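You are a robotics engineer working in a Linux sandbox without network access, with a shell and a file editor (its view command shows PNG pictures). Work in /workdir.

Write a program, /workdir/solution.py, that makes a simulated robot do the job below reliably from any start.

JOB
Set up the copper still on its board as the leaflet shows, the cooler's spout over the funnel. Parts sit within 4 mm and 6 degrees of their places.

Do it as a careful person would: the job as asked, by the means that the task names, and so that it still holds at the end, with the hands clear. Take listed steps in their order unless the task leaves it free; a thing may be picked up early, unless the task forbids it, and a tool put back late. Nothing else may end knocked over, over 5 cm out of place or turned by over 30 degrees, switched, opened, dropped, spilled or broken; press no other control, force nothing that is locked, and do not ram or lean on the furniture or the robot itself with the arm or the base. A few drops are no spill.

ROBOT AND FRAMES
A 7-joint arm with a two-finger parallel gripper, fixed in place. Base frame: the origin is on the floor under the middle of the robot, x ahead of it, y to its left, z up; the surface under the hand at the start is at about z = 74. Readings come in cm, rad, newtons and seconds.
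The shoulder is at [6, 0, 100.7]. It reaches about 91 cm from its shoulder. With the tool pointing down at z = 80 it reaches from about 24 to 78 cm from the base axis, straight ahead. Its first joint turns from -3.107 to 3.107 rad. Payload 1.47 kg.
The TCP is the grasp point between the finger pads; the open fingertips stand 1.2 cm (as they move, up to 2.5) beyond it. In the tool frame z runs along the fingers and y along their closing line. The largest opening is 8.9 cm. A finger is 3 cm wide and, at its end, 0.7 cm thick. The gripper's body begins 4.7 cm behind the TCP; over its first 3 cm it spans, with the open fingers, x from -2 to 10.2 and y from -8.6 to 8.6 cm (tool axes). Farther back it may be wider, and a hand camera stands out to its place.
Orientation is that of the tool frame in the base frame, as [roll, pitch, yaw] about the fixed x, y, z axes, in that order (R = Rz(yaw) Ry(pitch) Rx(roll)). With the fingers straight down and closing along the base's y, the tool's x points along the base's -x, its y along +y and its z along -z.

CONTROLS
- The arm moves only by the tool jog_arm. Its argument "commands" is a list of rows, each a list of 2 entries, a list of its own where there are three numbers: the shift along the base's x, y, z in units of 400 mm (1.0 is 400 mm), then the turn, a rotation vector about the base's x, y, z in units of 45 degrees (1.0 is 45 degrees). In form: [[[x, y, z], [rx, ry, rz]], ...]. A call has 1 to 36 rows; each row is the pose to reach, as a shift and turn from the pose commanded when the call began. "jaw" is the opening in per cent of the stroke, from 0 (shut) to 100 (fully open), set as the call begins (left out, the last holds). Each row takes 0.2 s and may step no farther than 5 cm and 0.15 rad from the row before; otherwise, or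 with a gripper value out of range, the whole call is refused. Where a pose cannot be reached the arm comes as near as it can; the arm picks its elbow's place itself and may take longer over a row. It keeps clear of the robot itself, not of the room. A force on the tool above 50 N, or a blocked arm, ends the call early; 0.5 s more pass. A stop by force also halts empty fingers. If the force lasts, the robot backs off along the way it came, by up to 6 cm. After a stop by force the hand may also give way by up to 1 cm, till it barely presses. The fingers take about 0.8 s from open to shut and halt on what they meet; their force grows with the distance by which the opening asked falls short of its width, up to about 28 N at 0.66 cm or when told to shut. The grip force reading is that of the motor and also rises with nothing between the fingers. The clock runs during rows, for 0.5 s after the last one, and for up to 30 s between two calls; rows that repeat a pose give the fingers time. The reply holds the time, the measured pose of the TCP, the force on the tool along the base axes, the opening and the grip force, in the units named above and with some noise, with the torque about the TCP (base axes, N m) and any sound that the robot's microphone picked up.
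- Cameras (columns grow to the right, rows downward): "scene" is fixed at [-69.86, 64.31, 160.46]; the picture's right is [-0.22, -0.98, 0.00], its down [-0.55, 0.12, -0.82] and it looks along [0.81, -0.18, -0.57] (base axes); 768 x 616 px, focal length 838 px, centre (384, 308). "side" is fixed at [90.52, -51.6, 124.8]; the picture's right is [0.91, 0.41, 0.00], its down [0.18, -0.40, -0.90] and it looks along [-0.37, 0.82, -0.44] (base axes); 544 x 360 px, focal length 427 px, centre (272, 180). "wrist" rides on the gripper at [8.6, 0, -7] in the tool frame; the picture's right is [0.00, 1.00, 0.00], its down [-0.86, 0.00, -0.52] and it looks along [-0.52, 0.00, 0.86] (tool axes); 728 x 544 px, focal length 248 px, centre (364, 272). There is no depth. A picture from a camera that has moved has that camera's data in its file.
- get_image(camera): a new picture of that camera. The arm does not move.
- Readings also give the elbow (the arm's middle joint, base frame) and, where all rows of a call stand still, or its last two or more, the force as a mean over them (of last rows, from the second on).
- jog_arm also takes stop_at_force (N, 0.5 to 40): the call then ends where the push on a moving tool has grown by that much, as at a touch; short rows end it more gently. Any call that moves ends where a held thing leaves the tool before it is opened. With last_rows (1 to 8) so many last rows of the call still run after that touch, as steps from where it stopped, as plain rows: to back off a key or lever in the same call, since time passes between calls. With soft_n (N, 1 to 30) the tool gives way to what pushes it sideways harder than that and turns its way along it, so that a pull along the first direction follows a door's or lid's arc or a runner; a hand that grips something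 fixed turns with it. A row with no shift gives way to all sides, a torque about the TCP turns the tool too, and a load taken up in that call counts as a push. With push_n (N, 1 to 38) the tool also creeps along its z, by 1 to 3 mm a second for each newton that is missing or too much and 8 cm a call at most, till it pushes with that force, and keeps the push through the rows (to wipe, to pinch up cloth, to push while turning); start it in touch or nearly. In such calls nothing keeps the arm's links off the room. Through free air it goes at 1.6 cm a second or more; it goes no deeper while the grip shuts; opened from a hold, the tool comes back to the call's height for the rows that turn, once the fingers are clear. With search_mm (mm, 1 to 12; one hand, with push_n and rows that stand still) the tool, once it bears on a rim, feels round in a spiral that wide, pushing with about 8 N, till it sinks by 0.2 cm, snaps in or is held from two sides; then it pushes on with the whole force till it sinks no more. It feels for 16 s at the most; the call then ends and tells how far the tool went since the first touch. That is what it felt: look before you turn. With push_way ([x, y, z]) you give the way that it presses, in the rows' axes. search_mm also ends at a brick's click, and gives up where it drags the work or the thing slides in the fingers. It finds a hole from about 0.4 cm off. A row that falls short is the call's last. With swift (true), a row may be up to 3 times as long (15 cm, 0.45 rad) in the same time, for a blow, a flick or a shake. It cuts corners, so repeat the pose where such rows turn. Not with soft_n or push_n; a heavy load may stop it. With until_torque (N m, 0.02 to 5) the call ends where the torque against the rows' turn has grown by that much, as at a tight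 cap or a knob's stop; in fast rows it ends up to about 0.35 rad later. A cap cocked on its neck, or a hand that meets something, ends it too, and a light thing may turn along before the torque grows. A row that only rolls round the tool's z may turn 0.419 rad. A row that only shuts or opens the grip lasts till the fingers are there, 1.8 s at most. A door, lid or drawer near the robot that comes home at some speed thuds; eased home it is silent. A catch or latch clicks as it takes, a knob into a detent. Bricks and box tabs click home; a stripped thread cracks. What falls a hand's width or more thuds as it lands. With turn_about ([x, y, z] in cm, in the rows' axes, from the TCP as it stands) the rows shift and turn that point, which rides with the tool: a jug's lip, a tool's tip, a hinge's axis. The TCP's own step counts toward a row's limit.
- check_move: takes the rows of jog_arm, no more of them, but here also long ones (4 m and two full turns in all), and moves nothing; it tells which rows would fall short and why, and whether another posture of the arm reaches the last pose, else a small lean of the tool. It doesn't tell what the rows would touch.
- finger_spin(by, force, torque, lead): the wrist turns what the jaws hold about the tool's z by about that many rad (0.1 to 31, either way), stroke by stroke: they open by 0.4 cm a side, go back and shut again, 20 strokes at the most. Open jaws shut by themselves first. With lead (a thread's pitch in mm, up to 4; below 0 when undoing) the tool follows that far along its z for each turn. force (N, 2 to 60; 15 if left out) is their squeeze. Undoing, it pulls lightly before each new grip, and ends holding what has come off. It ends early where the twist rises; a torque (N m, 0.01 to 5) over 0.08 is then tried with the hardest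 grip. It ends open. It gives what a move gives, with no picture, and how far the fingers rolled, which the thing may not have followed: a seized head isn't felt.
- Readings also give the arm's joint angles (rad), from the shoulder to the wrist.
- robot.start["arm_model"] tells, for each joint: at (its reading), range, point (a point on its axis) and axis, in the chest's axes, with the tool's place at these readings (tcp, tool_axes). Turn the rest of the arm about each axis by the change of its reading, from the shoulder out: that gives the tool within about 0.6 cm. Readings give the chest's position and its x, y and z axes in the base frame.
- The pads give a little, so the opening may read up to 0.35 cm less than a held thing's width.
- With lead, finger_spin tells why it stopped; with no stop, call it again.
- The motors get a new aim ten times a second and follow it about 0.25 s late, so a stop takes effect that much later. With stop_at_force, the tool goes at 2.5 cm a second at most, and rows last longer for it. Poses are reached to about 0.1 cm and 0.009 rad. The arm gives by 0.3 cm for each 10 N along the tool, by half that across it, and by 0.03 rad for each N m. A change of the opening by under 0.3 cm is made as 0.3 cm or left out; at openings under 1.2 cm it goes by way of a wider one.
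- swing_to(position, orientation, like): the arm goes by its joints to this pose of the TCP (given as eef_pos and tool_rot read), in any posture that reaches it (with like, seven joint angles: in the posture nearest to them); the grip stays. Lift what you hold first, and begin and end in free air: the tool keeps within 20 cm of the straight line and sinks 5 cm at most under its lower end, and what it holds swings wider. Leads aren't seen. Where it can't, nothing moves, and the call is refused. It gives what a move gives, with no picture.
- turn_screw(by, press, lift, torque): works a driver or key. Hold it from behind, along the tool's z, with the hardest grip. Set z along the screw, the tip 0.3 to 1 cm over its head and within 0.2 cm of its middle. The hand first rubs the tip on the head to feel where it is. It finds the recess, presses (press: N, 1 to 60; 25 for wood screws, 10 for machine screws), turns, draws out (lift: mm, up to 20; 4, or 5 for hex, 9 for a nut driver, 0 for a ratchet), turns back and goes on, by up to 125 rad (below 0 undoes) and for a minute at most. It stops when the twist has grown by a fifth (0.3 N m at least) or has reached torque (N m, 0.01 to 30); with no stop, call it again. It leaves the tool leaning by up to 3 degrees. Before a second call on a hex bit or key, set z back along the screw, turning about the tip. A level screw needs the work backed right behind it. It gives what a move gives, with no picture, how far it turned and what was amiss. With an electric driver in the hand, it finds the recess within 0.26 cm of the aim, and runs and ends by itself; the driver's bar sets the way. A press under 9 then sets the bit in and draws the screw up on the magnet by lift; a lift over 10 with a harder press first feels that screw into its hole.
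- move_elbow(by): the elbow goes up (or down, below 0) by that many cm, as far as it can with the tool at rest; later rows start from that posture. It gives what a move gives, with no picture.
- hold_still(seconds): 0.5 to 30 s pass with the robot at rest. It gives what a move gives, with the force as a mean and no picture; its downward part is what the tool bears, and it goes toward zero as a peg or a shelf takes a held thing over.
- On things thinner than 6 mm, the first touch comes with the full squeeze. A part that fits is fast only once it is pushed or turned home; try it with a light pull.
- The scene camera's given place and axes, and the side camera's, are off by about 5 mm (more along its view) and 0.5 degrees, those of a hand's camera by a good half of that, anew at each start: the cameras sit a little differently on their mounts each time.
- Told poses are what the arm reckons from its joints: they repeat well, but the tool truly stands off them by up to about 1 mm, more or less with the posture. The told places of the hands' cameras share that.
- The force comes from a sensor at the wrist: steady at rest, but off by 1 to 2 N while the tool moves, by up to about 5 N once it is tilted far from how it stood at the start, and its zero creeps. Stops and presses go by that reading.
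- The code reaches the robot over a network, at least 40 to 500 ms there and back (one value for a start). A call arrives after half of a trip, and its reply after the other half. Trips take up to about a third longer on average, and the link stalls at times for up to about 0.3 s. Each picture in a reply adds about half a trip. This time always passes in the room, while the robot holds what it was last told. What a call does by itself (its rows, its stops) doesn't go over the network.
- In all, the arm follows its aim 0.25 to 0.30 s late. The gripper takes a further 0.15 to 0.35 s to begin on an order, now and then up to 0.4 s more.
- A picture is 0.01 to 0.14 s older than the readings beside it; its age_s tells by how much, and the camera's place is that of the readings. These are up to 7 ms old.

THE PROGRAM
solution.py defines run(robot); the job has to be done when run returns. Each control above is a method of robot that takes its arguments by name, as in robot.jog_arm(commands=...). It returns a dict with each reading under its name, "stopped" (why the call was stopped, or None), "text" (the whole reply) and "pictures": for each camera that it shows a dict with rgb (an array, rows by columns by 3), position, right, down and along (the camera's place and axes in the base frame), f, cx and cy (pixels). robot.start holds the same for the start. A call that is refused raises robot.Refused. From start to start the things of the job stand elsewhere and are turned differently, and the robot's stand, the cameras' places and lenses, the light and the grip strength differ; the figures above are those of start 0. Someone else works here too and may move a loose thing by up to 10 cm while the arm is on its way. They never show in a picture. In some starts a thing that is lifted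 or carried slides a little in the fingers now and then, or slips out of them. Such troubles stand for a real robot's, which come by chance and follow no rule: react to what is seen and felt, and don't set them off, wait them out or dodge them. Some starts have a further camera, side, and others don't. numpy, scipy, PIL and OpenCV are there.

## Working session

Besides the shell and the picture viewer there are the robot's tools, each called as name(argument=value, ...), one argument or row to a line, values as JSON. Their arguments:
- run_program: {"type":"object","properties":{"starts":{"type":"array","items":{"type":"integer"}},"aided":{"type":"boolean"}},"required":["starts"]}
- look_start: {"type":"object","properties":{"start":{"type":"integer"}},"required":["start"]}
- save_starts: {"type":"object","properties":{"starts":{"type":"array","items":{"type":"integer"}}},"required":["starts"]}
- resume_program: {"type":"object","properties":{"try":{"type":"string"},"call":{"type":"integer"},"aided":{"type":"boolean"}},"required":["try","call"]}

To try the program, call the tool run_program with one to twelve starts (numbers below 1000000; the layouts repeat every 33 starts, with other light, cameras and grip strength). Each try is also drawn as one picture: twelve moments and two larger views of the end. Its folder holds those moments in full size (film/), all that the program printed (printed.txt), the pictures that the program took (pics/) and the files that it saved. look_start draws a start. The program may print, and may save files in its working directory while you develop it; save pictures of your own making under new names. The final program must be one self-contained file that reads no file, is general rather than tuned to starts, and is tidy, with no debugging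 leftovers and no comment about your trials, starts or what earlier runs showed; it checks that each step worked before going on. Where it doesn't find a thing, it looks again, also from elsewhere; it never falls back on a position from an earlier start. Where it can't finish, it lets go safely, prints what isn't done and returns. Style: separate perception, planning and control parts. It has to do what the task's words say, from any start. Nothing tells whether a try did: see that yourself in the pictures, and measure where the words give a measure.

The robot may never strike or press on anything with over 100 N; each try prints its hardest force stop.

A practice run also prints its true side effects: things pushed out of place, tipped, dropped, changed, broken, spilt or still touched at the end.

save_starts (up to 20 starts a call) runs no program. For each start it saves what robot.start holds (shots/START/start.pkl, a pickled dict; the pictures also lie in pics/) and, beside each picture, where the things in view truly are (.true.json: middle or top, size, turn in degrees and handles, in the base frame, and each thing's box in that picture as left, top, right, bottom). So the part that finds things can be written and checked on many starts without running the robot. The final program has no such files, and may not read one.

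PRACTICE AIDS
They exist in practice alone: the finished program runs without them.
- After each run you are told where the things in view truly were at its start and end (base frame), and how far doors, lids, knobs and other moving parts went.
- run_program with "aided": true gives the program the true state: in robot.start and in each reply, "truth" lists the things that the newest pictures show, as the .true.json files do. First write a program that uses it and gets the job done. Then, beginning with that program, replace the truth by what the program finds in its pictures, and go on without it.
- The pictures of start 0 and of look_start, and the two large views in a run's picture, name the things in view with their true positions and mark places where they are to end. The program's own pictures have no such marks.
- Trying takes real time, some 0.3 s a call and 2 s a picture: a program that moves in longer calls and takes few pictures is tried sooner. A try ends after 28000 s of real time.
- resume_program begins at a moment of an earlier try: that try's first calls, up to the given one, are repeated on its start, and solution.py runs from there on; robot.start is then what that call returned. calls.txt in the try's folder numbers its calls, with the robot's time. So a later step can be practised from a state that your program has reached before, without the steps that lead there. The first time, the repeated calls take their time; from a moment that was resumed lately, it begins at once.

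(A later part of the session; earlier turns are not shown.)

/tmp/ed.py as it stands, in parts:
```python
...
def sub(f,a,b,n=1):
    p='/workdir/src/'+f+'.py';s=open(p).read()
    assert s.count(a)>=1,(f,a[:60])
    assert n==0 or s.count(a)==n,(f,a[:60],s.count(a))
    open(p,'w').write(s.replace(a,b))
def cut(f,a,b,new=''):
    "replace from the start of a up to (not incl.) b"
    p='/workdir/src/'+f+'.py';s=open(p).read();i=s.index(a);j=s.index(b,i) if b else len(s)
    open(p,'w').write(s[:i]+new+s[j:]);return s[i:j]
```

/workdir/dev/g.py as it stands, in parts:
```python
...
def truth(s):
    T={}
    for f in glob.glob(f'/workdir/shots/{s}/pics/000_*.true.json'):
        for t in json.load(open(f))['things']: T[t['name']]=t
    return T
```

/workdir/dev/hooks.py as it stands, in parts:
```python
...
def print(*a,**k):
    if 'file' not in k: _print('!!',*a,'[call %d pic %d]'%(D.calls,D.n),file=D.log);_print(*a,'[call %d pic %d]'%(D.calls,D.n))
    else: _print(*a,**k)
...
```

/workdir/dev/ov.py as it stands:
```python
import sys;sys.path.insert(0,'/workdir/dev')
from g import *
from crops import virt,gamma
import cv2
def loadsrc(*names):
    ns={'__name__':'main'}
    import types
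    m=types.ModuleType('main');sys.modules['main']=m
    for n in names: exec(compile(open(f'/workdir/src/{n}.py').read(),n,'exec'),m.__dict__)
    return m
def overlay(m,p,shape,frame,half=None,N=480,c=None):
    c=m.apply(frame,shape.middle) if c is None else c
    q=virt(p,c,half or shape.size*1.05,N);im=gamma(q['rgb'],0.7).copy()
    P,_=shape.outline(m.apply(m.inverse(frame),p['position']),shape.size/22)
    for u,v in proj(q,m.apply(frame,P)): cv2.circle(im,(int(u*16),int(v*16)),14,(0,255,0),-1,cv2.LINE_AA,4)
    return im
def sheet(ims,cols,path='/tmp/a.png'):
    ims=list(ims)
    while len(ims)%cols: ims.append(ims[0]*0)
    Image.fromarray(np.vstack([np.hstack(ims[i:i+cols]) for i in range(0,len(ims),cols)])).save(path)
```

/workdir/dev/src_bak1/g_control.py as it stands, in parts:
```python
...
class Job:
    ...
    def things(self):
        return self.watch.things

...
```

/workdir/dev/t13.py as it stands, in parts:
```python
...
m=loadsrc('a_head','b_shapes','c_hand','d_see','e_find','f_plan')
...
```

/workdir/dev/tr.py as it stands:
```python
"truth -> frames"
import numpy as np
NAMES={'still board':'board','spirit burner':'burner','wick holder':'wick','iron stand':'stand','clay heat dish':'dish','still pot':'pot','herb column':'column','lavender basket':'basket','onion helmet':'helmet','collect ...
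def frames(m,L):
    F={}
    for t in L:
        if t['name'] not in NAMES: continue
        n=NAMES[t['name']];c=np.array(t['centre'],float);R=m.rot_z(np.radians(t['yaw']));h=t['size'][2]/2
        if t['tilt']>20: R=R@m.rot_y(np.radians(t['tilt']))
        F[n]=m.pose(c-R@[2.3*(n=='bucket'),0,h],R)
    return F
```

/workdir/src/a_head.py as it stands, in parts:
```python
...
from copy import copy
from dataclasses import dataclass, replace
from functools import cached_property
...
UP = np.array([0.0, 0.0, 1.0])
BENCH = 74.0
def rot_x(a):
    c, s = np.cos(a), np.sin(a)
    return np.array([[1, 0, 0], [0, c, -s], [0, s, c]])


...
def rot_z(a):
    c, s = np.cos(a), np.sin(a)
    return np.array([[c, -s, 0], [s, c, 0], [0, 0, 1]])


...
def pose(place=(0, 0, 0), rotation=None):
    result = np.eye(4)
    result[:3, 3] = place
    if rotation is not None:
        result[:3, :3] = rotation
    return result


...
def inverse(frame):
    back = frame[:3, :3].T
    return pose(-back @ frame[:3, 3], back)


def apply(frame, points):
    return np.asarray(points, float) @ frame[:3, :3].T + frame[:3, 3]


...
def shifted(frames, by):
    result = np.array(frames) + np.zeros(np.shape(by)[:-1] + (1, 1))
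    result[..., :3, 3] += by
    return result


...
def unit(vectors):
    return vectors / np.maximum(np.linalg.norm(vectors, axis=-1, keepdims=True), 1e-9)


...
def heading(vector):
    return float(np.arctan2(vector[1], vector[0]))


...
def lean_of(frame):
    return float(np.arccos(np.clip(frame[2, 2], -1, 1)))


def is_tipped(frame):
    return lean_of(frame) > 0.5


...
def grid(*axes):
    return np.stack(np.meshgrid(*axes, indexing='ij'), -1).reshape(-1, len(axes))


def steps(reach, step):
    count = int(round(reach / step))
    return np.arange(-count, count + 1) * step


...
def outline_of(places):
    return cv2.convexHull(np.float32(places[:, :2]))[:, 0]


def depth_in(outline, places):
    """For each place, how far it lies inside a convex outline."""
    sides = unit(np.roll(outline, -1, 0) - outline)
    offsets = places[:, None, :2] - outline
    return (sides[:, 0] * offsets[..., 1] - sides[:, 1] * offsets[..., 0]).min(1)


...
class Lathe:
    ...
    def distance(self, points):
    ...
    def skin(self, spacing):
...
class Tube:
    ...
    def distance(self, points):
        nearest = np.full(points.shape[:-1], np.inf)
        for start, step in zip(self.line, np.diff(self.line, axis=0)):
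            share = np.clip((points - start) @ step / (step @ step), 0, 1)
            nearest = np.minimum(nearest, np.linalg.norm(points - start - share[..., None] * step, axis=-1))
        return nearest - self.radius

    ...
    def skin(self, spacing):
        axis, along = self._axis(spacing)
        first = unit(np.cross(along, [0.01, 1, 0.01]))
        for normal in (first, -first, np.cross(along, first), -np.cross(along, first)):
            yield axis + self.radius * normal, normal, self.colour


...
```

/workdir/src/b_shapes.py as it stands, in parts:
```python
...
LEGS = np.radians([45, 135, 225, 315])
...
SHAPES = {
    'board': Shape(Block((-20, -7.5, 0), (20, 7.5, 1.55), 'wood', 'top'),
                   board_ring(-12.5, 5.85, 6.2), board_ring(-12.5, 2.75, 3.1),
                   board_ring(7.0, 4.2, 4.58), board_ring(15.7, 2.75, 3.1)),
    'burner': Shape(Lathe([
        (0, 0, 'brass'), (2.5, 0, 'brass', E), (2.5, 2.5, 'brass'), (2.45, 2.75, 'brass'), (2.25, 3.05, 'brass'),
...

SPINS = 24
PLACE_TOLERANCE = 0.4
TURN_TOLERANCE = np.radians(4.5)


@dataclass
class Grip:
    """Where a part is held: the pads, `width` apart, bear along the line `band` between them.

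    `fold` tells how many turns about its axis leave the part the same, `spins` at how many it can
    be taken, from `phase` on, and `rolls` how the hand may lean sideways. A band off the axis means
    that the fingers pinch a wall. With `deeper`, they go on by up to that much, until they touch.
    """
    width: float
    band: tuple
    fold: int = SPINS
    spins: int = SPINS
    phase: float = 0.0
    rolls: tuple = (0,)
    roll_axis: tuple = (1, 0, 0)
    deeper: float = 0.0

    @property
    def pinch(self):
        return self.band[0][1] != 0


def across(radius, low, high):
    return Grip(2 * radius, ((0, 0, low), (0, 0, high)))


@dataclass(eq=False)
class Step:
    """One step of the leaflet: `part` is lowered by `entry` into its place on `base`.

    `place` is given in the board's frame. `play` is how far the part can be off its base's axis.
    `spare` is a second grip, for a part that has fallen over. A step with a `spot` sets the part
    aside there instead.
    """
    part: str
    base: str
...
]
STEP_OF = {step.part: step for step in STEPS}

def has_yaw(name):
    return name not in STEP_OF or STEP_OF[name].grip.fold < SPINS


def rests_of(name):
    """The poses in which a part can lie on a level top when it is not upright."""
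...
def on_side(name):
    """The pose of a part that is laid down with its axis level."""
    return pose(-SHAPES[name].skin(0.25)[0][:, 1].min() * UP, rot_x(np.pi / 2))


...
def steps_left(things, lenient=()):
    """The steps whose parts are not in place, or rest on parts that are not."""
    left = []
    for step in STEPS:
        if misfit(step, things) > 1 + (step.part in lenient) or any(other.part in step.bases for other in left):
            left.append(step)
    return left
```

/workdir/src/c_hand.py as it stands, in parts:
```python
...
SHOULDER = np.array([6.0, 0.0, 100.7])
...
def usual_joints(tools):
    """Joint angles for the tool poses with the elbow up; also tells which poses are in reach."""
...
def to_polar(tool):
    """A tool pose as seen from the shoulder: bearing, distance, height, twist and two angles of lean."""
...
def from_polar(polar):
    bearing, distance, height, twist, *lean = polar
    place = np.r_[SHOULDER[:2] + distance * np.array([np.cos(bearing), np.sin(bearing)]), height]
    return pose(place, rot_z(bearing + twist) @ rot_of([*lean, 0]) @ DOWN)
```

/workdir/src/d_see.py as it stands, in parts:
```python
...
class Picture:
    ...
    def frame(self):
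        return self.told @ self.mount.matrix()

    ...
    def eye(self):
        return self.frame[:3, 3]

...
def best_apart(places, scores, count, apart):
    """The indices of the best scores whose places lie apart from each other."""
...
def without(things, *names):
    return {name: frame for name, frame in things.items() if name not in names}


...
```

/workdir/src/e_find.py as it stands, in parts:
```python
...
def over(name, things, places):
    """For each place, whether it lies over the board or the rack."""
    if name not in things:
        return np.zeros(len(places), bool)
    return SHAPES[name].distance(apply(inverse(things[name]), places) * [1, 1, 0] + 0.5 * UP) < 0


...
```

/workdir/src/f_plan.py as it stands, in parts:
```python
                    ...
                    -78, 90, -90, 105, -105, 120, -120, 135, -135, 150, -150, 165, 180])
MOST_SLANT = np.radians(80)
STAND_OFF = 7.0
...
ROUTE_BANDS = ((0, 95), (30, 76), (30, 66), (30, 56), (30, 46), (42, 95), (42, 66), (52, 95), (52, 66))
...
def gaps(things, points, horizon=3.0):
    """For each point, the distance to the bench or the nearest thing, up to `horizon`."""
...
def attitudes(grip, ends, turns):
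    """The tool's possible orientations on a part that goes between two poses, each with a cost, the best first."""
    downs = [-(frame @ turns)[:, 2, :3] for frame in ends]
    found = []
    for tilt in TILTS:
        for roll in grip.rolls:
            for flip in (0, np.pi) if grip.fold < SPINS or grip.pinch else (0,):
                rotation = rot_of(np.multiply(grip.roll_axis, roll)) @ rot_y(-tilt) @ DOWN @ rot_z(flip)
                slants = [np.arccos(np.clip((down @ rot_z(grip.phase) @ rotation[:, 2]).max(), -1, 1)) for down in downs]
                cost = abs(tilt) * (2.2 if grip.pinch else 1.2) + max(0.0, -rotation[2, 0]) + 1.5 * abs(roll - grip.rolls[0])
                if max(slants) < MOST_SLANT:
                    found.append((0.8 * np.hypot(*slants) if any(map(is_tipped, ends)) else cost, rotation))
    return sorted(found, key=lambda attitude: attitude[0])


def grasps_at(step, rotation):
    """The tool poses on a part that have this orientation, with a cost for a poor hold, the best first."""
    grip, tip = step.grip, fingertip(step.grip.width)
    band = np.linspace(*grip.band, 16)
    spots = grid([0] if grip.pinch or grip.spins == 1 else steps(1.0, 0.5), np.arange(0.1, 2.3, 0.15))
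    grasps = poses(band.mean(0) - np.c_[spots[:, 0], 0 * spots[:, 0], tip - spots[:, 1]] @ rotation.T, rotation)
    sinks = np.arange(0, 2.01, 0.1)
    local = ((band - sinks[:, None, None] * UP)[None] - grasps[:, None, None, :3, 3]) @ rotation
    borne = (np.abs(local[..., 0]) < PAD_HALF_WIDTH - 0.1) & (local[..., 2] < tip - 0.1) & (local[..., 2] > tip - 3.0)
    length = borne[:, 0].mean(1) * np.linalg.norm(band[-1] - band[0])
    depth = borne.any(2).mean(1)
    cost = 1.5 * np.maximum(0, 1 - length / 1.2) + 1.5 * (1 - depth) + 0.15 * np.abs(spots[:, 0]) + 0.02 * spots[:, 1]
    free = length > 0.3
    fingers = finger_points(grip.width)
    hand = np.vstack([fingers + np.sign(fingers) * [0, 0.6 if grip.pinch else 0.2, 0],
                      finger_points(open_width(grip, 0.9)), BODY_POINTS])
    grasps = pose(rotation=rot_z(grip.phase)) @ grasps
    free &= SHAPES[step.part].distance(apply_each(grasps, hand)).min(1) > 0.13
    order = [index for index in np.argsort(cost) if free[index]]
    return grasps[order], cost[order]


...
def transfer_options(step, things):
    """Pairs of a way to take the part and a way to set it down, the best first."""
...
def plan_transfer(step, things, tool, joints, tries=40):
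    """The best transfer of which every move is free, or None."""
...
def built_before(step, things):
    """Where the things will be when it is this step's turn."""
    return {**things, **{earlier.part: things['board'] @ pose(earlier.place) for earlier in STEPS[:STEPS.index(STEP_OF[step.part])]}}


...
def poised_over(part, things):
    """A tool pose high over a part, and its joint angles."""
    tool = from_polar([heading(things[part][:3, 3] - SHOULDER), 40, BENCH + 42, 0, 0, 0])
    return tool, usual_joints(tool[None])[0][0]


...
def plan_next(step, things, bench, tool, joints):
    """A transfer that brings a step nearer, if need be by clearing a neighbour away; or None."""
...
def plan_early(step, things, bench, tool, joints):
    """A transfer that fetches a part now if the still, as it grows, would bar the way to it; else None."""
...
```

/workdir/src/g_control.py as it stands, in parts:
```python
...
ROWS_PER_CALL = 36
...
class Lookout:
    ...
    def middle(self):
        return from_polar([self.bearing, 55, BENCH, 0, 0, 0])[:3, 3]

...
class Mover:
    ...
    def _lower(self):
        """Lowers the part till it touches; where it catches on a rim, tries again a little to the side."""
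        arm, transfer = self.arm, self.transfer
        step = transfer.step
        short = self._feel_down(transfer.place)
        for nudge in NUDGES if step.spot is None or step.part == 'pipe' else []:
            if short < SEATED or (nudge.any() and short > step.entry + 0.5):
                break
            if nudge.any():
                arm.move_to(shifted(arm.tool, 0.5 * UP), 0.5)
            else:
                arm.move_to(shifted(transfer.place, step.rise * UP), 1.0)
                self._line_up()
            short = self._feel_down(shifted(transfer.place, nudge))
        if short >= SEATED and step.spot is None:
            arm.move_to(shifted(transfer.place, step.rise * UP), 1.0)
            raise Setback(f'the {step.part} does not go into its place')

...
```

```bash
cd /workdir/dev; cp -r ../src src_bak6; cat > t17.py <<'EOF'
"lying planner benchmark: t17.py seed0 seed1 [parts]; realistic spots along the carry"
from t13 import *
from tr import frames
def scene(s):
    F=frames(m,truth(s).values());F['cradle']=F['pipe'].copy()
    for n in F:
        if m.lean_of(F[n])>0.1: F[n]=m.pose([*F[n][:2,3],74])
    feet=[m.apply(f,m.SHAPES[n].skin(1.0)[0]) for n,f in F.items()]
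    return F,m.outline_of(np.vstack([p[p[:,2]<75] for p in feet]))
def case(seed,part,k):
    rng=np.random.default_rng([seed,k,sum(map(ord,part))]);s=int(rng.integers(33));W0,bench=scene(s);st=m.STEP_OF[part]
    if part not in W0: return None
    W=m.built_before(st,W0);sh=m.SHAPES[part];rest=m.rests_of(part)[k];seat=(W0['board']@m.pose(st.place))[:3,3]
    for _ in range(400):
        a=rng.uniform(0,.9);c=W0[part][:3,3]*(1-a)+seat*a+np.r_[rng.normal(0,4,2),0];c[2]=74
        g=m.pose(rotation=m.rot_z(rng.uniform(0,7)))@rest;g=m.shifted(g,c-m.apply(g,sh.middle)*[1,1,0]);pts=m.apply(g,sh.skin(.6)[0])
        low=pts[pts[:,2]<74.4];on=m.over('board',W,low)
        if on.all(): g=m.shifted(g,[0,0,1.56]);pts=pts+[0,0,1.56]
        elif on.any(): continue
        o=m.without(W,part);d=min(m.SHAPES[n].distance(m.apply(m.inverse(f),pts[pts[:,2]>pts[:,2].min()+.25])).min() for n,f in o.items())
        if d>.1 and m.depth_in(bench,c[None])[0]>-1: return s,{**W,part:g},st,bench,on.all()
def chain(W,st,bench,tool,q):
    W=dict(W);out=[]
    for _ in range(7):
        t=time.time();tr=m.plan_next(st,W,bench,tool,q)
        if tr is None: out.append('FAIL(%ds)'%(time.time()-t));break
        sl=lambda T:round(np.degrees(np.arccos(-T[2,2])))
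        out.append('%s%s w%.1f>%d %d/%d (%ds)'%('' if tr.step.part==st.part else tr.step.part,'SEAT' if tr.step.spot is None else '',tr.step.grip.width,np.degrees(m.lean_of(tr.goal)),sl(tr.pick),sl(tr.place),time.time()-t))
        W[tr.step.part]=tr.goal;tool,q=m.poised_over(tr.step.part,W)
        if tr.step.part==st.part and tr.step.spot is None: break
    else: out.append('FAIL loop')
    return ' |'.join(out)
if __name__=='__main__':
  for seed in range(int(sys.argv[1]),int(sys.argv[2])):
    for part in sys.argv[3:] or list(m.STEP_OF):
        part,*ks=part.split(':')
        for k in map(int,ks) if ks else range(len(m.rests_of(part))):
            c=case(seed,part,k)
            if c is None: continue
            s,W,st,bench,on=c;g=W[part];mid=m.apply(g,m.SHAPES[part].middle)
            print('%d %s:%d L%d lean%d r%d%s:'%(seed,part,k,s,np.degrees(m.lean_of(g)),np.linalg.norm(mid[:2]-m.SHOULDER[:2]),' board'*int(on)),chain(W,st,bench,*m.poised_over(part,W)),flush=True)
EOF
OMP_NUM_THREADS=1 python3 -c "
from t13 import *
for p in m.STEP_OF: print(p,[(round(np.degrees(np.arctan2(r[2,1],r[2,2]))),round(r[2,3],1)) for r in m.rests_of(p)])"
(OMP_NUM_THREADS=1 timeout 1500 python3 t17.py 1 2 > /tmp/l1.txt 2>&1 &); OMP_NUM_THREADS=1 timeout 550 python3 t17.py 0 1 > /tmp/l0.txt 2>&1; cat /tmp/l0.txt /tmp/l1.txt
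```

```text
burner [(90, np.float64(2.5)), (136, np.float64(3.8)), (180, np.float64(4.2))]
wick [(72, np.float64(0.6)), (90, np.float64(1.1)), (122, np.float64(2.1))]
stand [(-180, np.float64(7.8)), (-90, np.float64(5.6)), (90, np.float64(5.6))]
dish [(180, np.float64(2.0))]
pot [(72, np.float64(4.6)), (126, np.float64(7.2)), (180, np.float64(8.4))]
column [(90, np.float64(2.9)), (180, np.float64(5.8))]
basket [(90, np.float64(2.4)), (118, np.float64(3.4)), (180, np.float64(6.0))]
helmet [(68, np.float64(2.2)), (124, np.float64(5.1)), (180, np.float64(7.4))]
flask [(114, np.float64(3.3)), (180, np.float64(5.6)), (90, np.float64(2.5))]
funnel [(64, np.float64(0.7)), (180, np.float64(3.8))]
pedestal [(90, np.float64(4.0)), (180, np.float64(9.2))]
bucket [(-180, np.float64(8.6)), (-86, np.float64(4.0)), (86, np.float64(4.0))]
coil [(96, np.float64(3.6)), (180, np.float64(11.6))]
pipe [(-92, np.float64(1.4)), (92, np.float64(1.4))]
thermometer [(64, np.float64(0.3)), (180, np.float64(3.5)), (90, np.float64(1.6))]
0 burner:0 L29 lean90 r40:  w5.0>90 0/15 (11s) |SEAT w5.0>0 38/52 (1s)
0 burner:1 L6 lean136 r41:  w5.0>90 16/30 (7s) |SEAT w5.0>0 38/52 (1s)
0 burner:2 L9 lean180 r54:  w5.0>90 30/61 (8s) |SEAT w5.0>0 38/52 (1s)
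0 wick:0 L5 lean72 r61:  w2.2>0 42/30 (8s) |SEAT w2.2>0 0/0 (4s)
0 wick:1 L4 lean90 r66 board:  w2.2>72 0/18 (16s) | w2.2>0 20/52 (12s) |SEAT w2.2>0 10/10 (2s)
0 wick:2 L32 lean122 r50:  w2.2>72 2/48 (19s) | w2.2>0 12/60 (8s) |SEAT w2.2>0 10/10 (2s)
0 stand:0 L19 lean180 r63: FAIL(0s)
0 stand:1 L5 lean90 r73: SEAT w1.9>0 59/45 (1s)
0 stand:2 L17 lean90 r59: FAIL(0s)
0 dish:0 L30 lean180 r49: FAIL(0s)
0 pot:0 L8 lean72 r52: SEAT w5.9>0 65/10 (4s)
0 pot:1 L16 lean126 r55: FAIL(1s)
0 pot:2 L25 lean180 r42: FAIL(0s)
0 column:0 L29 lean90 r43: SEAT w5.8>0 37/68 (2s)
0 column:1 L6 lean180 r38:  w5.8>90 60/33 (2s) |SEAT w5.8>0 12/78 (1s)
0 basket:0 L30 lean90 r42: SEAT w1.4>0 30/60 (3s)
0 basket:1 L12 lean118 r59: helmet w2.3>0 0/0 (9s) | w1.4>90 13/15 (4s) |SEAT w1.4>0 30/60 (1s)
0 basket:2 L14 lean180 r54: FAIL(1s)
0 helmet:0 L5 lean68 r47: SEAT w2.3>0 30/38 (2s)
0 helmet:1 L18 lean124 r61: FAIL(2s)
0 helmet:2 L23 lean180 r47: FAIL(0s)
0 flask:0 L12 lean114 r59:  w2.4>90 17/33 (6s) |SEAT w2.4>0 30/60 (1s)
0 flask:1 L17 lean180 r40: FAIL(0s)
0 flask:2 L10 lean90 r70 board:  w2.4>90 15/21 (6s) |SEAT w2.4>0 30/60 (2s)
0 funnel:0 L17 lean64 r26: SEAT w4.4>0 14/68 (11s)
0 funnel:1 L26 lean180 r51:  w1.6>90 60/30 (26s) |SEAT w4.4>0 22/68 (3s)
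0 pedestal:0 L29 lean90 r82:  w8.0>90 33/15 (12s) |SEAT w8.0>0 45/45 (1s)
0 pedestal:1 L14 lean180 r76: FAIL(2s)
0 bucket:0 L26 lean180 r68: FAIL(0s)
0 bucket:1 L14 lean86 r64: FAIL(2s)
0 bucket:2 L5 lean86 r56: FAIL(2s)
0 coil:0 L27 lean96 r49: SEAT w2.3>0 23/78 (1s)
0 coil:1 L9 lean180 r61: FAIL(0s)
0 pipe:0 L5 lean92 r65: FAIL(6s)
0 pipe:1 L4 lean92 r77: FAIL(3s)
0 thermometer:0 L29 lean64 r42: SEAT w3.2>0 12/52 (4s)
0 thermometer:1 L12 lean180 r72:  w0.8>90 75/15 (31s) |SEAT w3.2>0 12/78 (5s)
0 thermometer:2 L28 lean90 r49 board:  w3.2>90 33/30 (46s) |SEAT w3.2>0 12/78 (2s)
1 burner:0 L23 lean90 r31:  w5.0>90 0/15 (31s) |SEAT w5.0>0 30/60 (2s)
1 burner:1 L18 lean136 r36:  w5.0>90 20/33 (9s) |SEAT w5.0>0 38/52 (3s)
1 burner:2 L1 lean180 r42: wick w2.2>0 0/0 (109s) | w5.0>90 30/64 (8s) |SEAT w5.0>0 38/52 (2s)
1 wick:0 L31 lean72 r53: FAIL(10s)
1 wick:1 L14 lean90 r49:  w2.2>72 0/18 (44s) | w2.2>0 52/20 (10s) |SEAT w2.2>0 0/0 (5s)
1 wick:2 L28 lean122 r54 board:  w2.2>72 32/18 (33s) | w2.2>0 12/60 (13s) |SEAT w2.2>0 0/0 (6s)
1 stand:0 L23 lean180 r48: FAIL(0s)
1 stand:1 L19 lean90 r66: FAIL(0s)
1 stand:2 L17 lean90 r52: SEAT w1.9>0 68/30 (2s)
1 dish:0 L29 lean180 r47: FAIL(0s)
1 pot:0 L1 lean72 r37: SEAT w5.9>0 24/52 (2s)
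1 pot:1 L22 lean126 r50: FAIL(30s)
1 pot:2 L31 lean180 r40: FAIL(0s)
1 column:0 L23 lean90 r41: SEAT w5.8>0 45/45 (1s)
```

```bash
cd /workdir/dev; pkill -f t17.py; cat ed.py; cat > /tmp/e1.py <<'EOF'
import sys;sys.path.insert(0,'/workdir/dev')
from ed import sub,cut
import re
p='/workdir/src/b_shapes.py';s=open(p).read()
a=s.index('SPINS = 24');b=s.index('STEP_OF = {')
new='''SPINS = 24
TILTS = tuple(np.radians([0, 10, -10, 20, -20, 30, -30, 38, -38, 45, -45, 52, -52, 60, -60, 68, -68, 78, -78,
                          90, -90, 105, -105, 120, -120, 135, -135, 150, -150, 165, 180]))
PLACE_TOLERANCE = 0.4
TURN_TOLERANCE = np.radians(4.5)


@dataclass
class Grip:
    """Where a part is held: the pads, `width` apart along the y of `axes`, bear along the line `band`.

    `fold` tells how many turns about its axis leave the part the same, `spins` at how many it can be
    taken. The hand may turn about the closing line by `tilts` and lean sideways by `rolls`, and the
    band may lie up to `offset` from the pads' middle. In a `pinch` the fingers hold a wall. With
    `deeper`, they go on by up to that much, until they touch.
    """
    width: float
    band: tuple
    fold: int = SPINS
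    spins: int = SPINS
    axes: np.ndarray = field(default_factory=lambda: np.eye(3))
    tilts: tuple = TILTS
    rolls: tuple = (0,)
    roll_axis: tuple = (1, 0, 0)
    offset: float = 0.0
    pinch: bool = False
    deeper: float = 0.0


def across(radius, low, high, **more):
    """A grip across a round stretch of a part."""
    return Grip(2 * radius, ((0, 0, low), (0, 0, high)), offset=1.0, **more)


def on_wall(width, low, high, roll, **more):
    """A pinch of a wall, between two of its (radius, height) points."""
    return Grip(width, ((0, *low), (0, *high)), rolls=(roll,), pinch=True, **more)


def in_bend(start, end, **more):
    """A grip on the pipe between two of its (x, z) points, with the fingers closing in the plane of its bend."""
    ends = np.insert([start, end], 1, 0.0, axis=1)
    along = unit(ends[1] - ends[0])
    axes = np.c_[(0, 1, 0), np.cross(along, (0, 1, 0)), along]
    return Grip(1.2, tuple(ends @ axes), fold=1, spins=1, axes=axes, offset=1.0, **more)


@dataclass(eq=False)
class Step:
    """One step of the leaflet: `part` is lowered by `entry` into its place on `base`.

    `place` is given in the board's frame. `play` is how far the part can be off its base's axis.
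    `spares` are further grips, for a part that has fallen over. A step with a `spot` sets the part
    aside there instead.
    """
    part: str
    base: str
    place: tuple
    entry: float
    grip: Grip
    play: float = 0.0
    spares: tuple = ()
    spot: np.ndarray = None

    @property
    def rise(self):
        """How high over its place the part is lined up."""
        return self.entry + 2.0

    @property
    def bases(self):
        return () if self.spot is not None else (self.base, 'coil') if self.part == 'pipe' else (self.base,)

    @property
    def socketed(self):
        """Whether the part has to find its way into something: its seat, or the pipe's cradle."""
        return self.spot is None or (self.part == 'pipe' and not is_tipped(self.spot))

    def aside(self, spot):
        return replace(self, entry=1.5, spot=spot)


STILL, COOLER, RECEIVER = -12.5, 7.0, 15.7
AT_LEGS = {'fold': 4, 'spins': 4, 'axes': rot_z(LEGS[0])}
STEPS = [
    Step('burner', 'board', (STILL, 0, 1.6), 0.6, across(2.5, 0.3, 2.5)),
    Step('wick', 'burner', (STILL, 0, 4.4), 1.4, across(1.1, 1.4, 2.4), spares=(across(0.6, 0, 1.3),)),
    Step('stand', 'board', (STILL, 0, 1.6), 6.3, on_wall(1.9, (4.65, 7.2), (4.65, 7.8), -0.045, **AT_LEGS),
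         spares=(Grip(0.9, ((5.2, 0, 2.5), (5.2, 0, 5.3)), offset=1.0, **AT_LEGS),)),
    Step('dish', 'stand', (STILL, 0, 8.8), 0.6, on_wall(1.15, (5.1, 0.88), (5.62, 1.9), -0.47, deeper=0.5)),
    Step('pot', 'dish', (STILL, 0, 9.8), 1.0, across(2.95, 7.1, 8.4), play=0.2),
    Step('column', 'pot', (STILL, 0, 17.0), 1.1, across(2.9, 1.2, 5.8)),
    Step('basket', 'column', (STILL, 0, 18.6), 4.2, across(0.7, 4.6, 5.8), spares=(across(2.45, 0.2, 2.5),)),
    Step('helmet', 'column', (STILL, 0, 21.6), 3.0, across(1.15, 5.9, 7.4), spares=(across(3.6, 2.8, 3.7),)),
    Step('flask', 'board', (RECEIVER, 0, 1.6), 0.6, across(1.2, 4.3, 5.6), spares=(across(2.52, 0.5, 2.3),)),
    Step('funnel', 'flask', (RECEIVER, 0, 5.7), 1.5, across(2.2, 3.0, 3.8), spares=(across(0.82, 0, 1.5),)),
    Step('pedestal', 'board', (COOLER, 0, 1.6), 0.6, across(4.0, 8.1, 9.2), spares=(across(2.1, 3.0, 6.2),)),
    Step('bucket', 'pedestal', (COOLER, 0, 10.2), 0.6, on_wall(0.7, (4.2, 6.0), (4.4, 8.6), -0.08, fold=1),
         spares=(across(4.08, 0.8, 2.2, fold=1),)),
    Step('coil', 'bucket', (COOLER, 0, 11.3), 7.6, across(1.15, 9.7, 11.6), spares=(across(3.0, 2.5, 6.0),)),
    Step('pipe', 'helmet', ((STILL + COOLER) / 2, 0, 21.7), 1.2,
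         Grip(1.2, ((-2.6, 0, 10.4), (1.4, 0, 9.53)), fold=1, spins=1,
              rolls=tuple(np.radians([0, 15, -15, 30, -30, 45, -45])), roll_axis=(0.977, 0, -0.213)),
         spares=(in_bend((1.4, 9.53), (-2.6, 10.4), deeper=0.3), in_bend((9.75, 2.2), (9.73, 4.5)),
                 in_bend((8.0, 6.83), (4.9, 8.54), deeper=0.3), in_bend((-7.4, 9.3), (-4.2, 10.37), deeper=0.3))),
    Step('thermometer', 'pipe', (STILL, 0, 30.75), 1.6, across(1.6, 2.4, 3.5), spares=(across(0.38, 0, 1.6),)),
]
'''
open(p,'w').write(s[:a]+new+s[b:])
p='/workdir/src/a_head.py';s=open(p).read()
open(p,'w').write(s.replace('import dataclass, replace','import dataclass, field, replace'))
p='/workdir/src/f_plan.py';s=open(p).read()
a=s.index('TILTS = ');b=s.index('MOST_SLANT')
s=s[:a]+s[b:]
s=s.replace('for tilt in TILTS:','for tilt in grip.tilts:').replace('down @ rot_z(grip.phase) @','down @ grip.axes @')
s=s.replace('spots = grid([0] if grip.pinch or grip.spins == 1 else steps(1.0, 0.5),','spots = grid(steps(grip.offset, 0.5),')
s=s.replace('pose(rotation=rot_z(grip.phase)) @ grasps','pose(rotation=grip.axes) @ grasps')
open(p,'w').write(s)
p='/workdir/src/g_control.py';s=open(p).read()
s=s.replace("NUDGES if step.spot is None or step.part == 'pipe' else []","NUDGES if step.socketed else []")
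open(p,'w').write(s)
EOF
python3 /tmp/e1.py; grep -n "phase\|\.spare\b" ../src/*.py; grep -n "self.field\|field" ../src/*.py | head -20
```

```text
import re
def sub(f,a,b,n=1):
    p='/workdir/src/'+f+'.py';s=open(p).read()
    assert s.count(a)>=1,(f,a[:60])
    assert n==0 or s.count(a)==n,(f,a[:60],s.count(a))
    open(p,'w').write(s.replace(a,b))
def cut(f,a,b,new=''):
    "replace from the start of a up to (not incl.) b"
    p='/workdir/src/'+f+'.py';s=open(p).read();i=s.index(a);j=s.index(b,i) if b else len(s)
    open(p,'w').write(s[:i]+new+s[j:]);return s[i:j]
../src/f_plan.py:383:    for holder in [step] + [replace(step, grip=step.spare)] * (step.spare is not None and is_tipped(frame)):
../src/a_head.py:9:from dataclasses import dataclass, field, replace
../src/b_shapes.py:130:    axes: np.ndarray = field(default_factory=lambda: np.eye(3))
../src/e_find.py:125:    `field` outlines what looks like the bench, `bench` the part of it that is known to bear things.
../src/e_find.py:132:        self.field = self.bench = None
../src/e_find.py:232:               | (depth_in(self.field, places) < -1)] = np.nan
../src/e_find.py:297:        self.field = Overview(pictures, middle, 75, 1.0).bench_outline()
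```

```bash
cd /workdir/dev; cat > /tmp/e2.py <<'EOF'
import sys;sys.path.insert(0,'/workdir/dev')
from ed import sub,cut
sub('a_head','from functools import cached_property\n','from functools import cached_property\nfrom itertools import islice\n')
cut('f_plan','def free_spots(','def plan_early(','''def first(options):
    return next(filter(None, options), None)


def free_spots(part, things, bench, near, tipped=False):
    """Poses on the bench with room for a part round them, the handiest first; the pipe stands only in its cradle."""
    if part == 'pipe' and not tipped:
        return [things['cradle']] if 'cradle' in things else []
    size = min(SHAPES[part].size, 8.0)
    places = grid(*[middle + steps(64, 2.0) for middle in SHOULDER[:2]], [BENCH])
    distance = np.linalg.norm(places[:, :2] - SHOULDER[:2], axis=1)
    places = places[(distance > 32) & (distance < 62) & (depth_in(bench, places) > 0.7 * size)]
    taken = np.vstack([apply(frame, SHAPES[name].skin(2.0)[0]) for name, frame in things.items()])
    room = np.array([np.linalg.norm(taken[:, :2] - place[:2], axis=1).min() for place in places]) - size
    places, room = places[room > 1.5], room[room > 1.5]
    merit = np.minimum(room, 8) - 0.1 * np.linalg.norm(places[:, :2] - near[:2], axis=1)
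    return [pose(places[index]) for index in best_apart(places, merit, 3, 12)]


def aside_poses(part, things, bench, rest):
    """Poses on free spots for a part that rests like this; if it lies, with its top not away from the robot."""
    shape, tipped = SHAPES[part], is_tipped(rest)
    others = without(things, part, *['cradle'] * (part == 'pipe' and not tipped))
    for spot in free_spots(part, things, bench, things[part][:3, 3], tipped):
        if tipped:
            yaws = heading(SHOULDER - spot[:3, 3]) - heading(rest[:3, 2]) + np.array([0, 0.8, -0.8, 1.5, -1.5])
        else:
            yaws = np.arange(6 if part == 'bucket' else 1) * np.pi / 3
        for yaw in yaws:
            goal = pose(rotation=rot_z(yaw)) @ rest
            goal = spot @ shifted(goal, -apply(goal, shape.middle) * [1, 1, 0] * tipped)
            if gaps(others, apply(goal, shape.skin(1.0)[0]) + 1.2 * UP).min() > 0.8:
                yield goal


def plan_aside(holders, things, bench, tool, joints, helps, rest=np.eye(4)):
    """A transfer that sets a part aside so that `helps` holds for the things afterwards, or None.

    `holders` are the part's step with each of the grips that may be used.
    """
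    part = holders[0].part
    transfers = (first(plan_transfer(holder.aside(goal), things, tool, joints, 12) for holder in holders)
                 for goal in aside_poses(part, things, bench, rest))
    return first(transfer for transfer in islice(filter(None, transfers), 4) if helps({**things, part: transfer.goal}))


def poised_over(part, things):
    """A tool pose high over a part, and its joint angles."""
    tool = from_polar([heading(things[part][:3, 3] - SHOULDER), 40, BENCH + 42, 0, 0, 0])
    return tool, usual_joints(tool[None])[0][0]


def can_do(step, things):
    """Whether a step could be done with the things standing like this."""
    return plan_transfer(step, things, *poised_over(step.part, things), 20) is not None


def holders_of(step, things):
    """The step with each grip by which the fingers can get at its part, narrowed to the tilts at which they can."""
    frame, holders = things[step.part], []
    for grip in (step.grip, *step.spares * is_tipped(frame)):
        tilts = [tilt for tilt in grip.tilts
                 if first(transfer_options(replace(step, grip=replace(grip, tilts=[tilt])).aside(frame), things))]
        holders += [replace(step, grip=replace(grip, tilts=tilts))] * bool(tilts)
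    return holders


def plan_progress(step, things, bench, tool, joints, leeway=0.4):
    """The transfer that does a step; else the first of a few that set the part aside, to be taken anew.

    The first may leave it leaning more than now by `leeway`; each further one has to bring it nearer to upright.
    """
    transfer = plan_transfer(step, things, tool, joints)
    part, frame = step.part, things[step.part]
    holders = holders_of(step, things) if transfer is None and lean_of(frame) + leeway > 0 else []
    if not holders:
        return transfer

    def helps(later):
        return plan_progress(step, later, bench, *poised_over(part, later), -0.15) is not None

    rests = [np.eye(4), *[laid(part, frame[:3, :3])] * (has_yaw(part) and is_tipped(frame)),
             *sorted(rests_of(part), key=lean_of), laid(part, rot_x(np.pi / 2))]
    rests = [rest for rest in rests if lean_of(frame) - 2.2 < lean_of(rest) < min(lean_of(frame) + leeway, 2.6)]
    return (first(plan_transfer(holder, things, tool, joints) for holder in holders if holder.grip.band is not step.grip.band)
            or first(plan_aside(holders, things, bench, tool, joints, helps, rest) for rest in rests))


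def plan_next(step, things, bench, tool, joints):
    """A transfer that brings a step nearer, if need be by clearing a neighbour away; or None."""
    transfer = plan_progress(step, things, bench, tool, joints)
    place = things[step.part][:3, 3]
    loose = {other.part: np.linalg.norm(things[other.part][:3, 3] - place) - SHAPES[other.part].size
             for other in steps_left(things) if other.part != step.part and other.part in things}
    near = [name for name in sorted(loose, key=loose.get) if loose[name] < 12][:4]
    for group in [[name] for name in near] + [near[:count] for count in range(2, len(near) + 1)]:
        def helps(later):
            return plan_progress(step, without(later, *group[1:]), bench, *poised_over(step.part, later)) is not None

        if transfer is None and helps(without(things, group[0])):
            transfer = plan_aside([STEP_OF[group[0]]], things, bench, tool, joints, helps)
    return transfer


''')
sub('f_plan','return plan_aside(step, things, bench, tool, joints, in_reach)','return plan_aside([step], things, bench, tool, joints, in_reach)')
cut('b_shapes','def on_side(','def seat_of','''def laid(name, rotation):
    """The pose of a part that is turned like this and touches a level top."""
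    return pose(-(SHAPES[name].skin(0.25)[0] @ rotation[2]).min() * UP, rotation)


''')
sub('f_plan','self.first, self.last = to_polar(start), to_polar(end)','self.polars = np.array([to_polar(start), to_polar(end)])')
sub('f_plan','from_polar(self.first * (1 - share) + self.last * share)','from_polar([1 - share, share] @ self.polars)')
sub('f_plan','''    first, last = to_polar(start), to_polar(end)
    options = []
    for height in np.arange(max(min(first[2], last[2]), lowest), 126, 3.0):
        for near, far in ROUTE_BANDS:
            if 95 > far > max(first[1], last[1]) or 30 < near < min(first[1], last[1]):
                continue
            vias = [np.r_[p[0], np.clip(p[1], near, far), max(p[2], height), p[3:]] for p in (first, last)]''','''    ends = np.array([to_polar(start), to_polar(end)])
    options = []
    for height in np.arange(max(ends[:, 2].min(), lowest), 126, 3.0):
        for near, far in ROUTE_BANDS:
            if 95 > far > ends[:, 1].max() or 30 < near < ends[:, 1].min():
                continue
            vias = [np.r_[p[0], np.clip(p[1], near, far), max(p[2], height), p[3:]] for p in ends]''')
sub('g_control','''        for first in range(0, len(tools), ROWS_PER_CALL):''','''        for done in range(0, len(tools), ROWS_PER_CALL):''')
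sub('g_control','tools[first:first + ROWS_PER_CALL]','tools[done:done + ROWS_PER_CALL]')
EOF
python3 /tmp/e2.py; grep -n "first" ../src/*.py | grep -v '"""' | cut -c1-150; (OMP_NUM_THREADS=1 timeout 550 python3 t17.py 0 8 pipe > /tmp/l1.txt 2>&1 &); OMP_NUM_THREADS=1 timeout 400 python3 t17.py 0 3 helmet:1 basket:1 stand:1 bucket:1 coil:0 flask:0 > /tmp/l0.txt 2>&1; cat /tmp/l0.txt /tmp/l1.txt
```

```text
../src/a_head.py:264:        first = unit(np.cross(along, [0.01, 1, 0.01]))
../src/a_head.py:265:        for normal in (first, -first, np.cross(along, first), -np.cross(along, first)):
../src/a_head.py:343:            first = np.maximum(closest[near] - self.size, 0.1)
../src/a_head.py:344:            run = first[:, None] + np.arange(0, 2 * self.size, max(step, self.size / 60))
../src/c_hand.py:74:        first, second = rotation[:, :, a].copy(), rotation[:, :, b].copy()
../src/c_hand.py:75:        rotation[:, :, a], rotation[:, :, b] = cos * first + sin * second, cos * second - sin * first
../src/f_plan.py:320:def first(options):
../src/f_plan.py:361:    transfers = (first(plan_transfer(holder.aside(goal), things, tool, joints, 12) for holder in holders)
../src/f_plan.py:363:    return first(transfer for transfer in islice(filter(None, transfers), 4) if helps({**things, part: transfer.goal}))
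../src/f_plan.py:382:                 if first(transfer_options(replace(step, grip=replace(grip, tilts=[tilt])).aside(frame), things))]
../src/f_plan.py:390:    The first may leave it leaning more than now by `leeway`; each further one has to bring it nearer to upright.
../src/f_plan.py:404:    return (first(plan_transfer(holder, things, tool, joints) for holder in holders if holder.grip.band is not step.grip.band)
../src/f_plan.py:405:            or first(plan_aside(holders, things, bench, tool, joints, helps, rest) for rest in rests))
0 helmet:1 L18 lean124 r61:  w7.2>68 45/37 (8s) |SEAT w2.3>0 55/20 (1s)
0 basket:1 L12 lean118 r59:  w4.9>90 19/21 (6s) |SEAT w1.4>0 30/60 (1s)
0 stand:1 L5 lean90 r73: SEAT w1.9>0 63/38 (0s)
0 bucket:1 L14 lean86 r64:  w8.2>86 4/4 (16s) |SEAT w0.7>0 75/30 (1s)
0 coil:0 L27 lean96 r49: SEAT w2.3>0 23/78 (1s)
0 flask:0 L12 lean114 r59:  w5.0>90 9/21 (4s) |SEAT w2.4>0 38/52 (1s)
1 helmet:1 L5 lean124 r47: SEAT w7.2>0 48/78 (4s)
1 basket:1 L24 lean118 r47:  w1.4>90 2/41 (5s) |SEAT w1.4>0 12/78 (1s)
1 stand:1 L19 lean90 r66:  w0.9>90 45/45 (6s) |SEAT w1.9>0 68/30 (0s)
1 bucket:1 L2 lean86 r74: SEAT w0.7>0 56/30 (1s)
1 coil:0 L26 lean96 r68: SEAT w2.3>0 35/78 (1s)
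1 flask:0 L29 lean114 r55:  w2.4>90 9/21 (62s) |SEAT w2.4>0 30/60 (7s)
2 helmet:1 L30 lean124 r55:  w7.2>68 25/67 (8s) |SEAT w2.3>0 16/52 (1s)
2 basket:1 L20 lean118 r51:  w1.4>90 13/15 (9s) |SEAT w1.4>0 22/68 (1s)
2 stand:1 L21 lean90 r65: SEAT w0.9>0 49/68 (3s)
2 bucket:1 L6 lean86 r60: SEAT w0.7>0 63/30 (2s)
2 coil:0 L26 lean96 r66: SEAT w2.3>0 53/45 (0s)
2 flask:0 L27 lean114 r48:  w2.4>90 9/21 (40s) |SEAT w2.4>0 22/68 (2s)
0 pipe:0 L5 lean92 r65: SEAT w1.2>0 40/52 (7s)
0 pipe:1 L4 lean92 r77:  w1.2>92 23/23 (15s) |SEAT w1.2>0 23/80 (8s)
1 pipe:0 L31 lean92 r69: SEAT w1.2>0 54/38 (6s)
1 pipe:1 L14 lean92 r67: FAIL(107s)
2 pipe:0 L4 lean92 r76:  w1.2>0 23/80 (8s) |SEAT w1.2>0 54/54 (2s)
```

```bash
cd /workdir/dev; cat resume.py; cat /tmp/l1.txt; grep -n "== pipe\|== coil\|== therm" ../runs/023_start195/log.txt ../runs/023_start202/log.txt ../runs/023_start177/log.txt ../runs/02[12]*/log.txt | cut -c1-170
```

```text
# needs RESUME=(run,pic) defined before; optional STOP_AFTER, SEARCH
_run0=run
def run(robot):
    R=_glob.glob('/workdir/runs/%s*'%RESUME[0])[0];p=pickle.load(open(R+'/p%03d.pkl'%RESUME[1],'rb'));s0=pickle.load(open(R+'/start.pkl','rb'))
    robot.start['pictures']=s0['pictures'];_truth(s0.get('truth'))
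    D.job=j=Job(_Robot(robot));w=j.watch;w.mount.nominal=p['nominal'];w.mount.error=p['mount'];w.things=dict(p['things']);w.certainty=dict.fromkeys(w.things,1.0)
    w.bench=p['bench'];w.field=p.get('field',p['bench']);j.unchecked=[];j.lookout.bearing=heading(w.things['board'][:3,3]-SHOULDER)
    w.forget(*globals().get('FORGET',()))
    if 'STOP_AFTER' in globals():
        f=j._next_step;j._next_step=lambda:(lambda s:s if s and STEPS.index(s)<=STEPS.index(STEP_OF[STOP_AFTER]) else None)(f());j._inspect=lambda:None
    if 'SEARCH' in globals(): j.lookout.search(np.array(SEARCH))
    j.run();print('real %ds'%(time.time()-D.t0))
import glob as _glob
0 pipe:0 L5 lean92 r65: SEAT w1.2>0 40/52 (7s)
0 pipe:1 L4 lean92 r77:  w1.2>92 23/23 (15s) |SEAT w1.2>0 23/80 (8s)
1 pipe:0 L31 lean92 r69: SEAT w1.2>0 54/38 (6s)
1 pipe:1 L14 lean92 r67: FAIL(107s)
2 pipe:0 L4 lean92 r76:  w1.2>0 23/80 (8s) |SEAT w1.2>0 54/54 (2s)
../runs/023_start195/log.txt:244:== coil call 170 773s tilt 45 [-0.19 86.97 85.81 -0.07  0.   -0.79] [ 0.59 60.11 97.09  0.01 -0.   -0.79] q3 -0.0
../runs/023_start195/log.txt:267:== pipe call 192 845s tilt 30 [-0.12 78.43 85.01  0.91  0.   -0.52] [  0.45  64.65 106.28  -1.15  -0.    -0.52] q3 -0.3
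../runs/023_start195/log.txt:285:== thermometer call 205 889s tilt 20 [ 0.62 38.19 77.92  0.96 -0.   -0.35] [  0.32  69.3  108.65  -0.5   -0.    -0.35] q3 -0.0
../runs/023_start202/log.txt:317:== coil call 238 1005s tilt 20 [-0.01 55.85 85.92  0.01  0.   -0.35] [ 0.65 70.66 97.2   0.12  0.   -0.35] q3 0.1
../runs/023_start202/log.txt:332:== pipe call 249 1054s tilt 47 [-0.04 77.83 84.97  0.77  0.28 -0.77] [  0.52  72.75 106.26  -1.37   0.28  -0.77] q3 0.1
../runs/023_start202/log.txt:353:== thermometer call 265 1102s tilt 30 [ 0.95 51.86 78.07  0.1  -0.   -0.52] [  0.39  75.79 108.81  -0.15   0.    -0.52] q3 0.0
../runs/023_start177/log.txt:400:== coil call 314 1748s tilt 20 [-0.01 62.52 85.91  0.01  0.   -0.35] [ 0.47 70.19 97.2   0.05  0.   -0.35] q3 0.1
../runs/023_start177/log.txt:415:== pipe call 325 1784s tilt 31 [ 0.02 81.24 85.03  0.7  -0.51 -0.19] [  0.62  67.91 106.29   1.67  -0.51  -0.19] q3 0.1
../runs/021_start150/log.txt:271:== coil call 187 771s tilt 20 [-1.25 76.29 85.92 -0.06  0.   -0.35] [-0.68 61.78 97.22  0.09 -0.   -0.35] q3 -0.2
../runs/021_start150/log.txt:286:== pipe call 198 813s tilt 46 [-1.06 86.   85.12  0.96 -0.77 -0.21] [ -0.53  56.32 106.4    1.93  -0.77  -0.21] q3 -0.2
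../runs/021_start150/log.txt:317:== pipe call 223 908s tilt 46 [-1.06 85.92 85.11  0.96 -0.77 -0.21] [ -0.53  56.3  106.4    1.93  -0.77  -0.21] q3 -0.7
../runs/021_start150/log.txt:381:== thermometer call 265 1083s tilt 0 [-0.83 39.33 78.96  0.04 -0.    0.  ] [ -0.37  53.43 109.31   0.05  -0.    -0.  ] q3 0.3
../runs/021_start157/log.txt:261:== coil call 181 776s tilt 0 [ 0.63 61.45 85.99 -0.1  -0.   -0.  ] [ 1.16 61.46 97.27 -0.09 -0.   -0.  ] q3 0.0
../runs/021_start157/log.txt:276:== pipe call 192 816s tilt 18 [ 0.67 76.61 84.8   0.87 -0.26 -0.18] [  1.33  57.84 106.06   1.81  -0.26  -0.18] q3 0.3
../runs/021_start157/log.txt:292:== thermometer call 203 863s tilt 0 [ 1.08 39.97 78.55 -0.04 -0.    0.  ] [  1.48  56.32 109.28   0.11  -0.    -0.  ] q3 0.8
../runs/021_start164/log.txt:263:== coil call 183 817s tilt 0 [-1.14 66.84 86.    0.09 -0.   -0.  ] [-0.45 64.02 97.28 -0.1  -0.    0.  ] q3 -0.3
../runs/021_start164/log.txt:278:== pipe call 194 873s tilt 61 [-1.04 82.1  84.81  1.14 -0.31 -1.03] [ -0.58  68.65 106.07  -0.93  -0.31  -1.03] q3 -0.2
../runs/021_start164/log.txt:295:== thermometer call 207 927s tilt 30 [-0.44 47.97 78.07 -0.87 -0.   -0.52] [ -0.69  74.14 108.8    0.14  -0.    -0.52] q3 -0.0
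../runs/021_start169/log.txt:303:== coil call 220 988s tilt 20 [-0.01 55.76 85.91  0.01  0.   -0.35] [ 0.65 70.71 97.19  0.11  0.   -0.35] q3 0.7
../runs/021_start169/log.txt:318:== pipe call 231 1042s tilt 47 [-0.04 77.74 84.96  0.77  0.28 -0.77] [  0.52  72.77 106.25  -1.38   0.28  -0.77] q3 0.6
../runs/021_start169/log.txt:334:== thermometer call 242 1092s tilt 38 [ 0.95 51.5  78.17  0.1  -0.   -0.66] [  0.39  75.56 108.89  -0.15   0.    -0.66] q3 -0.7
```

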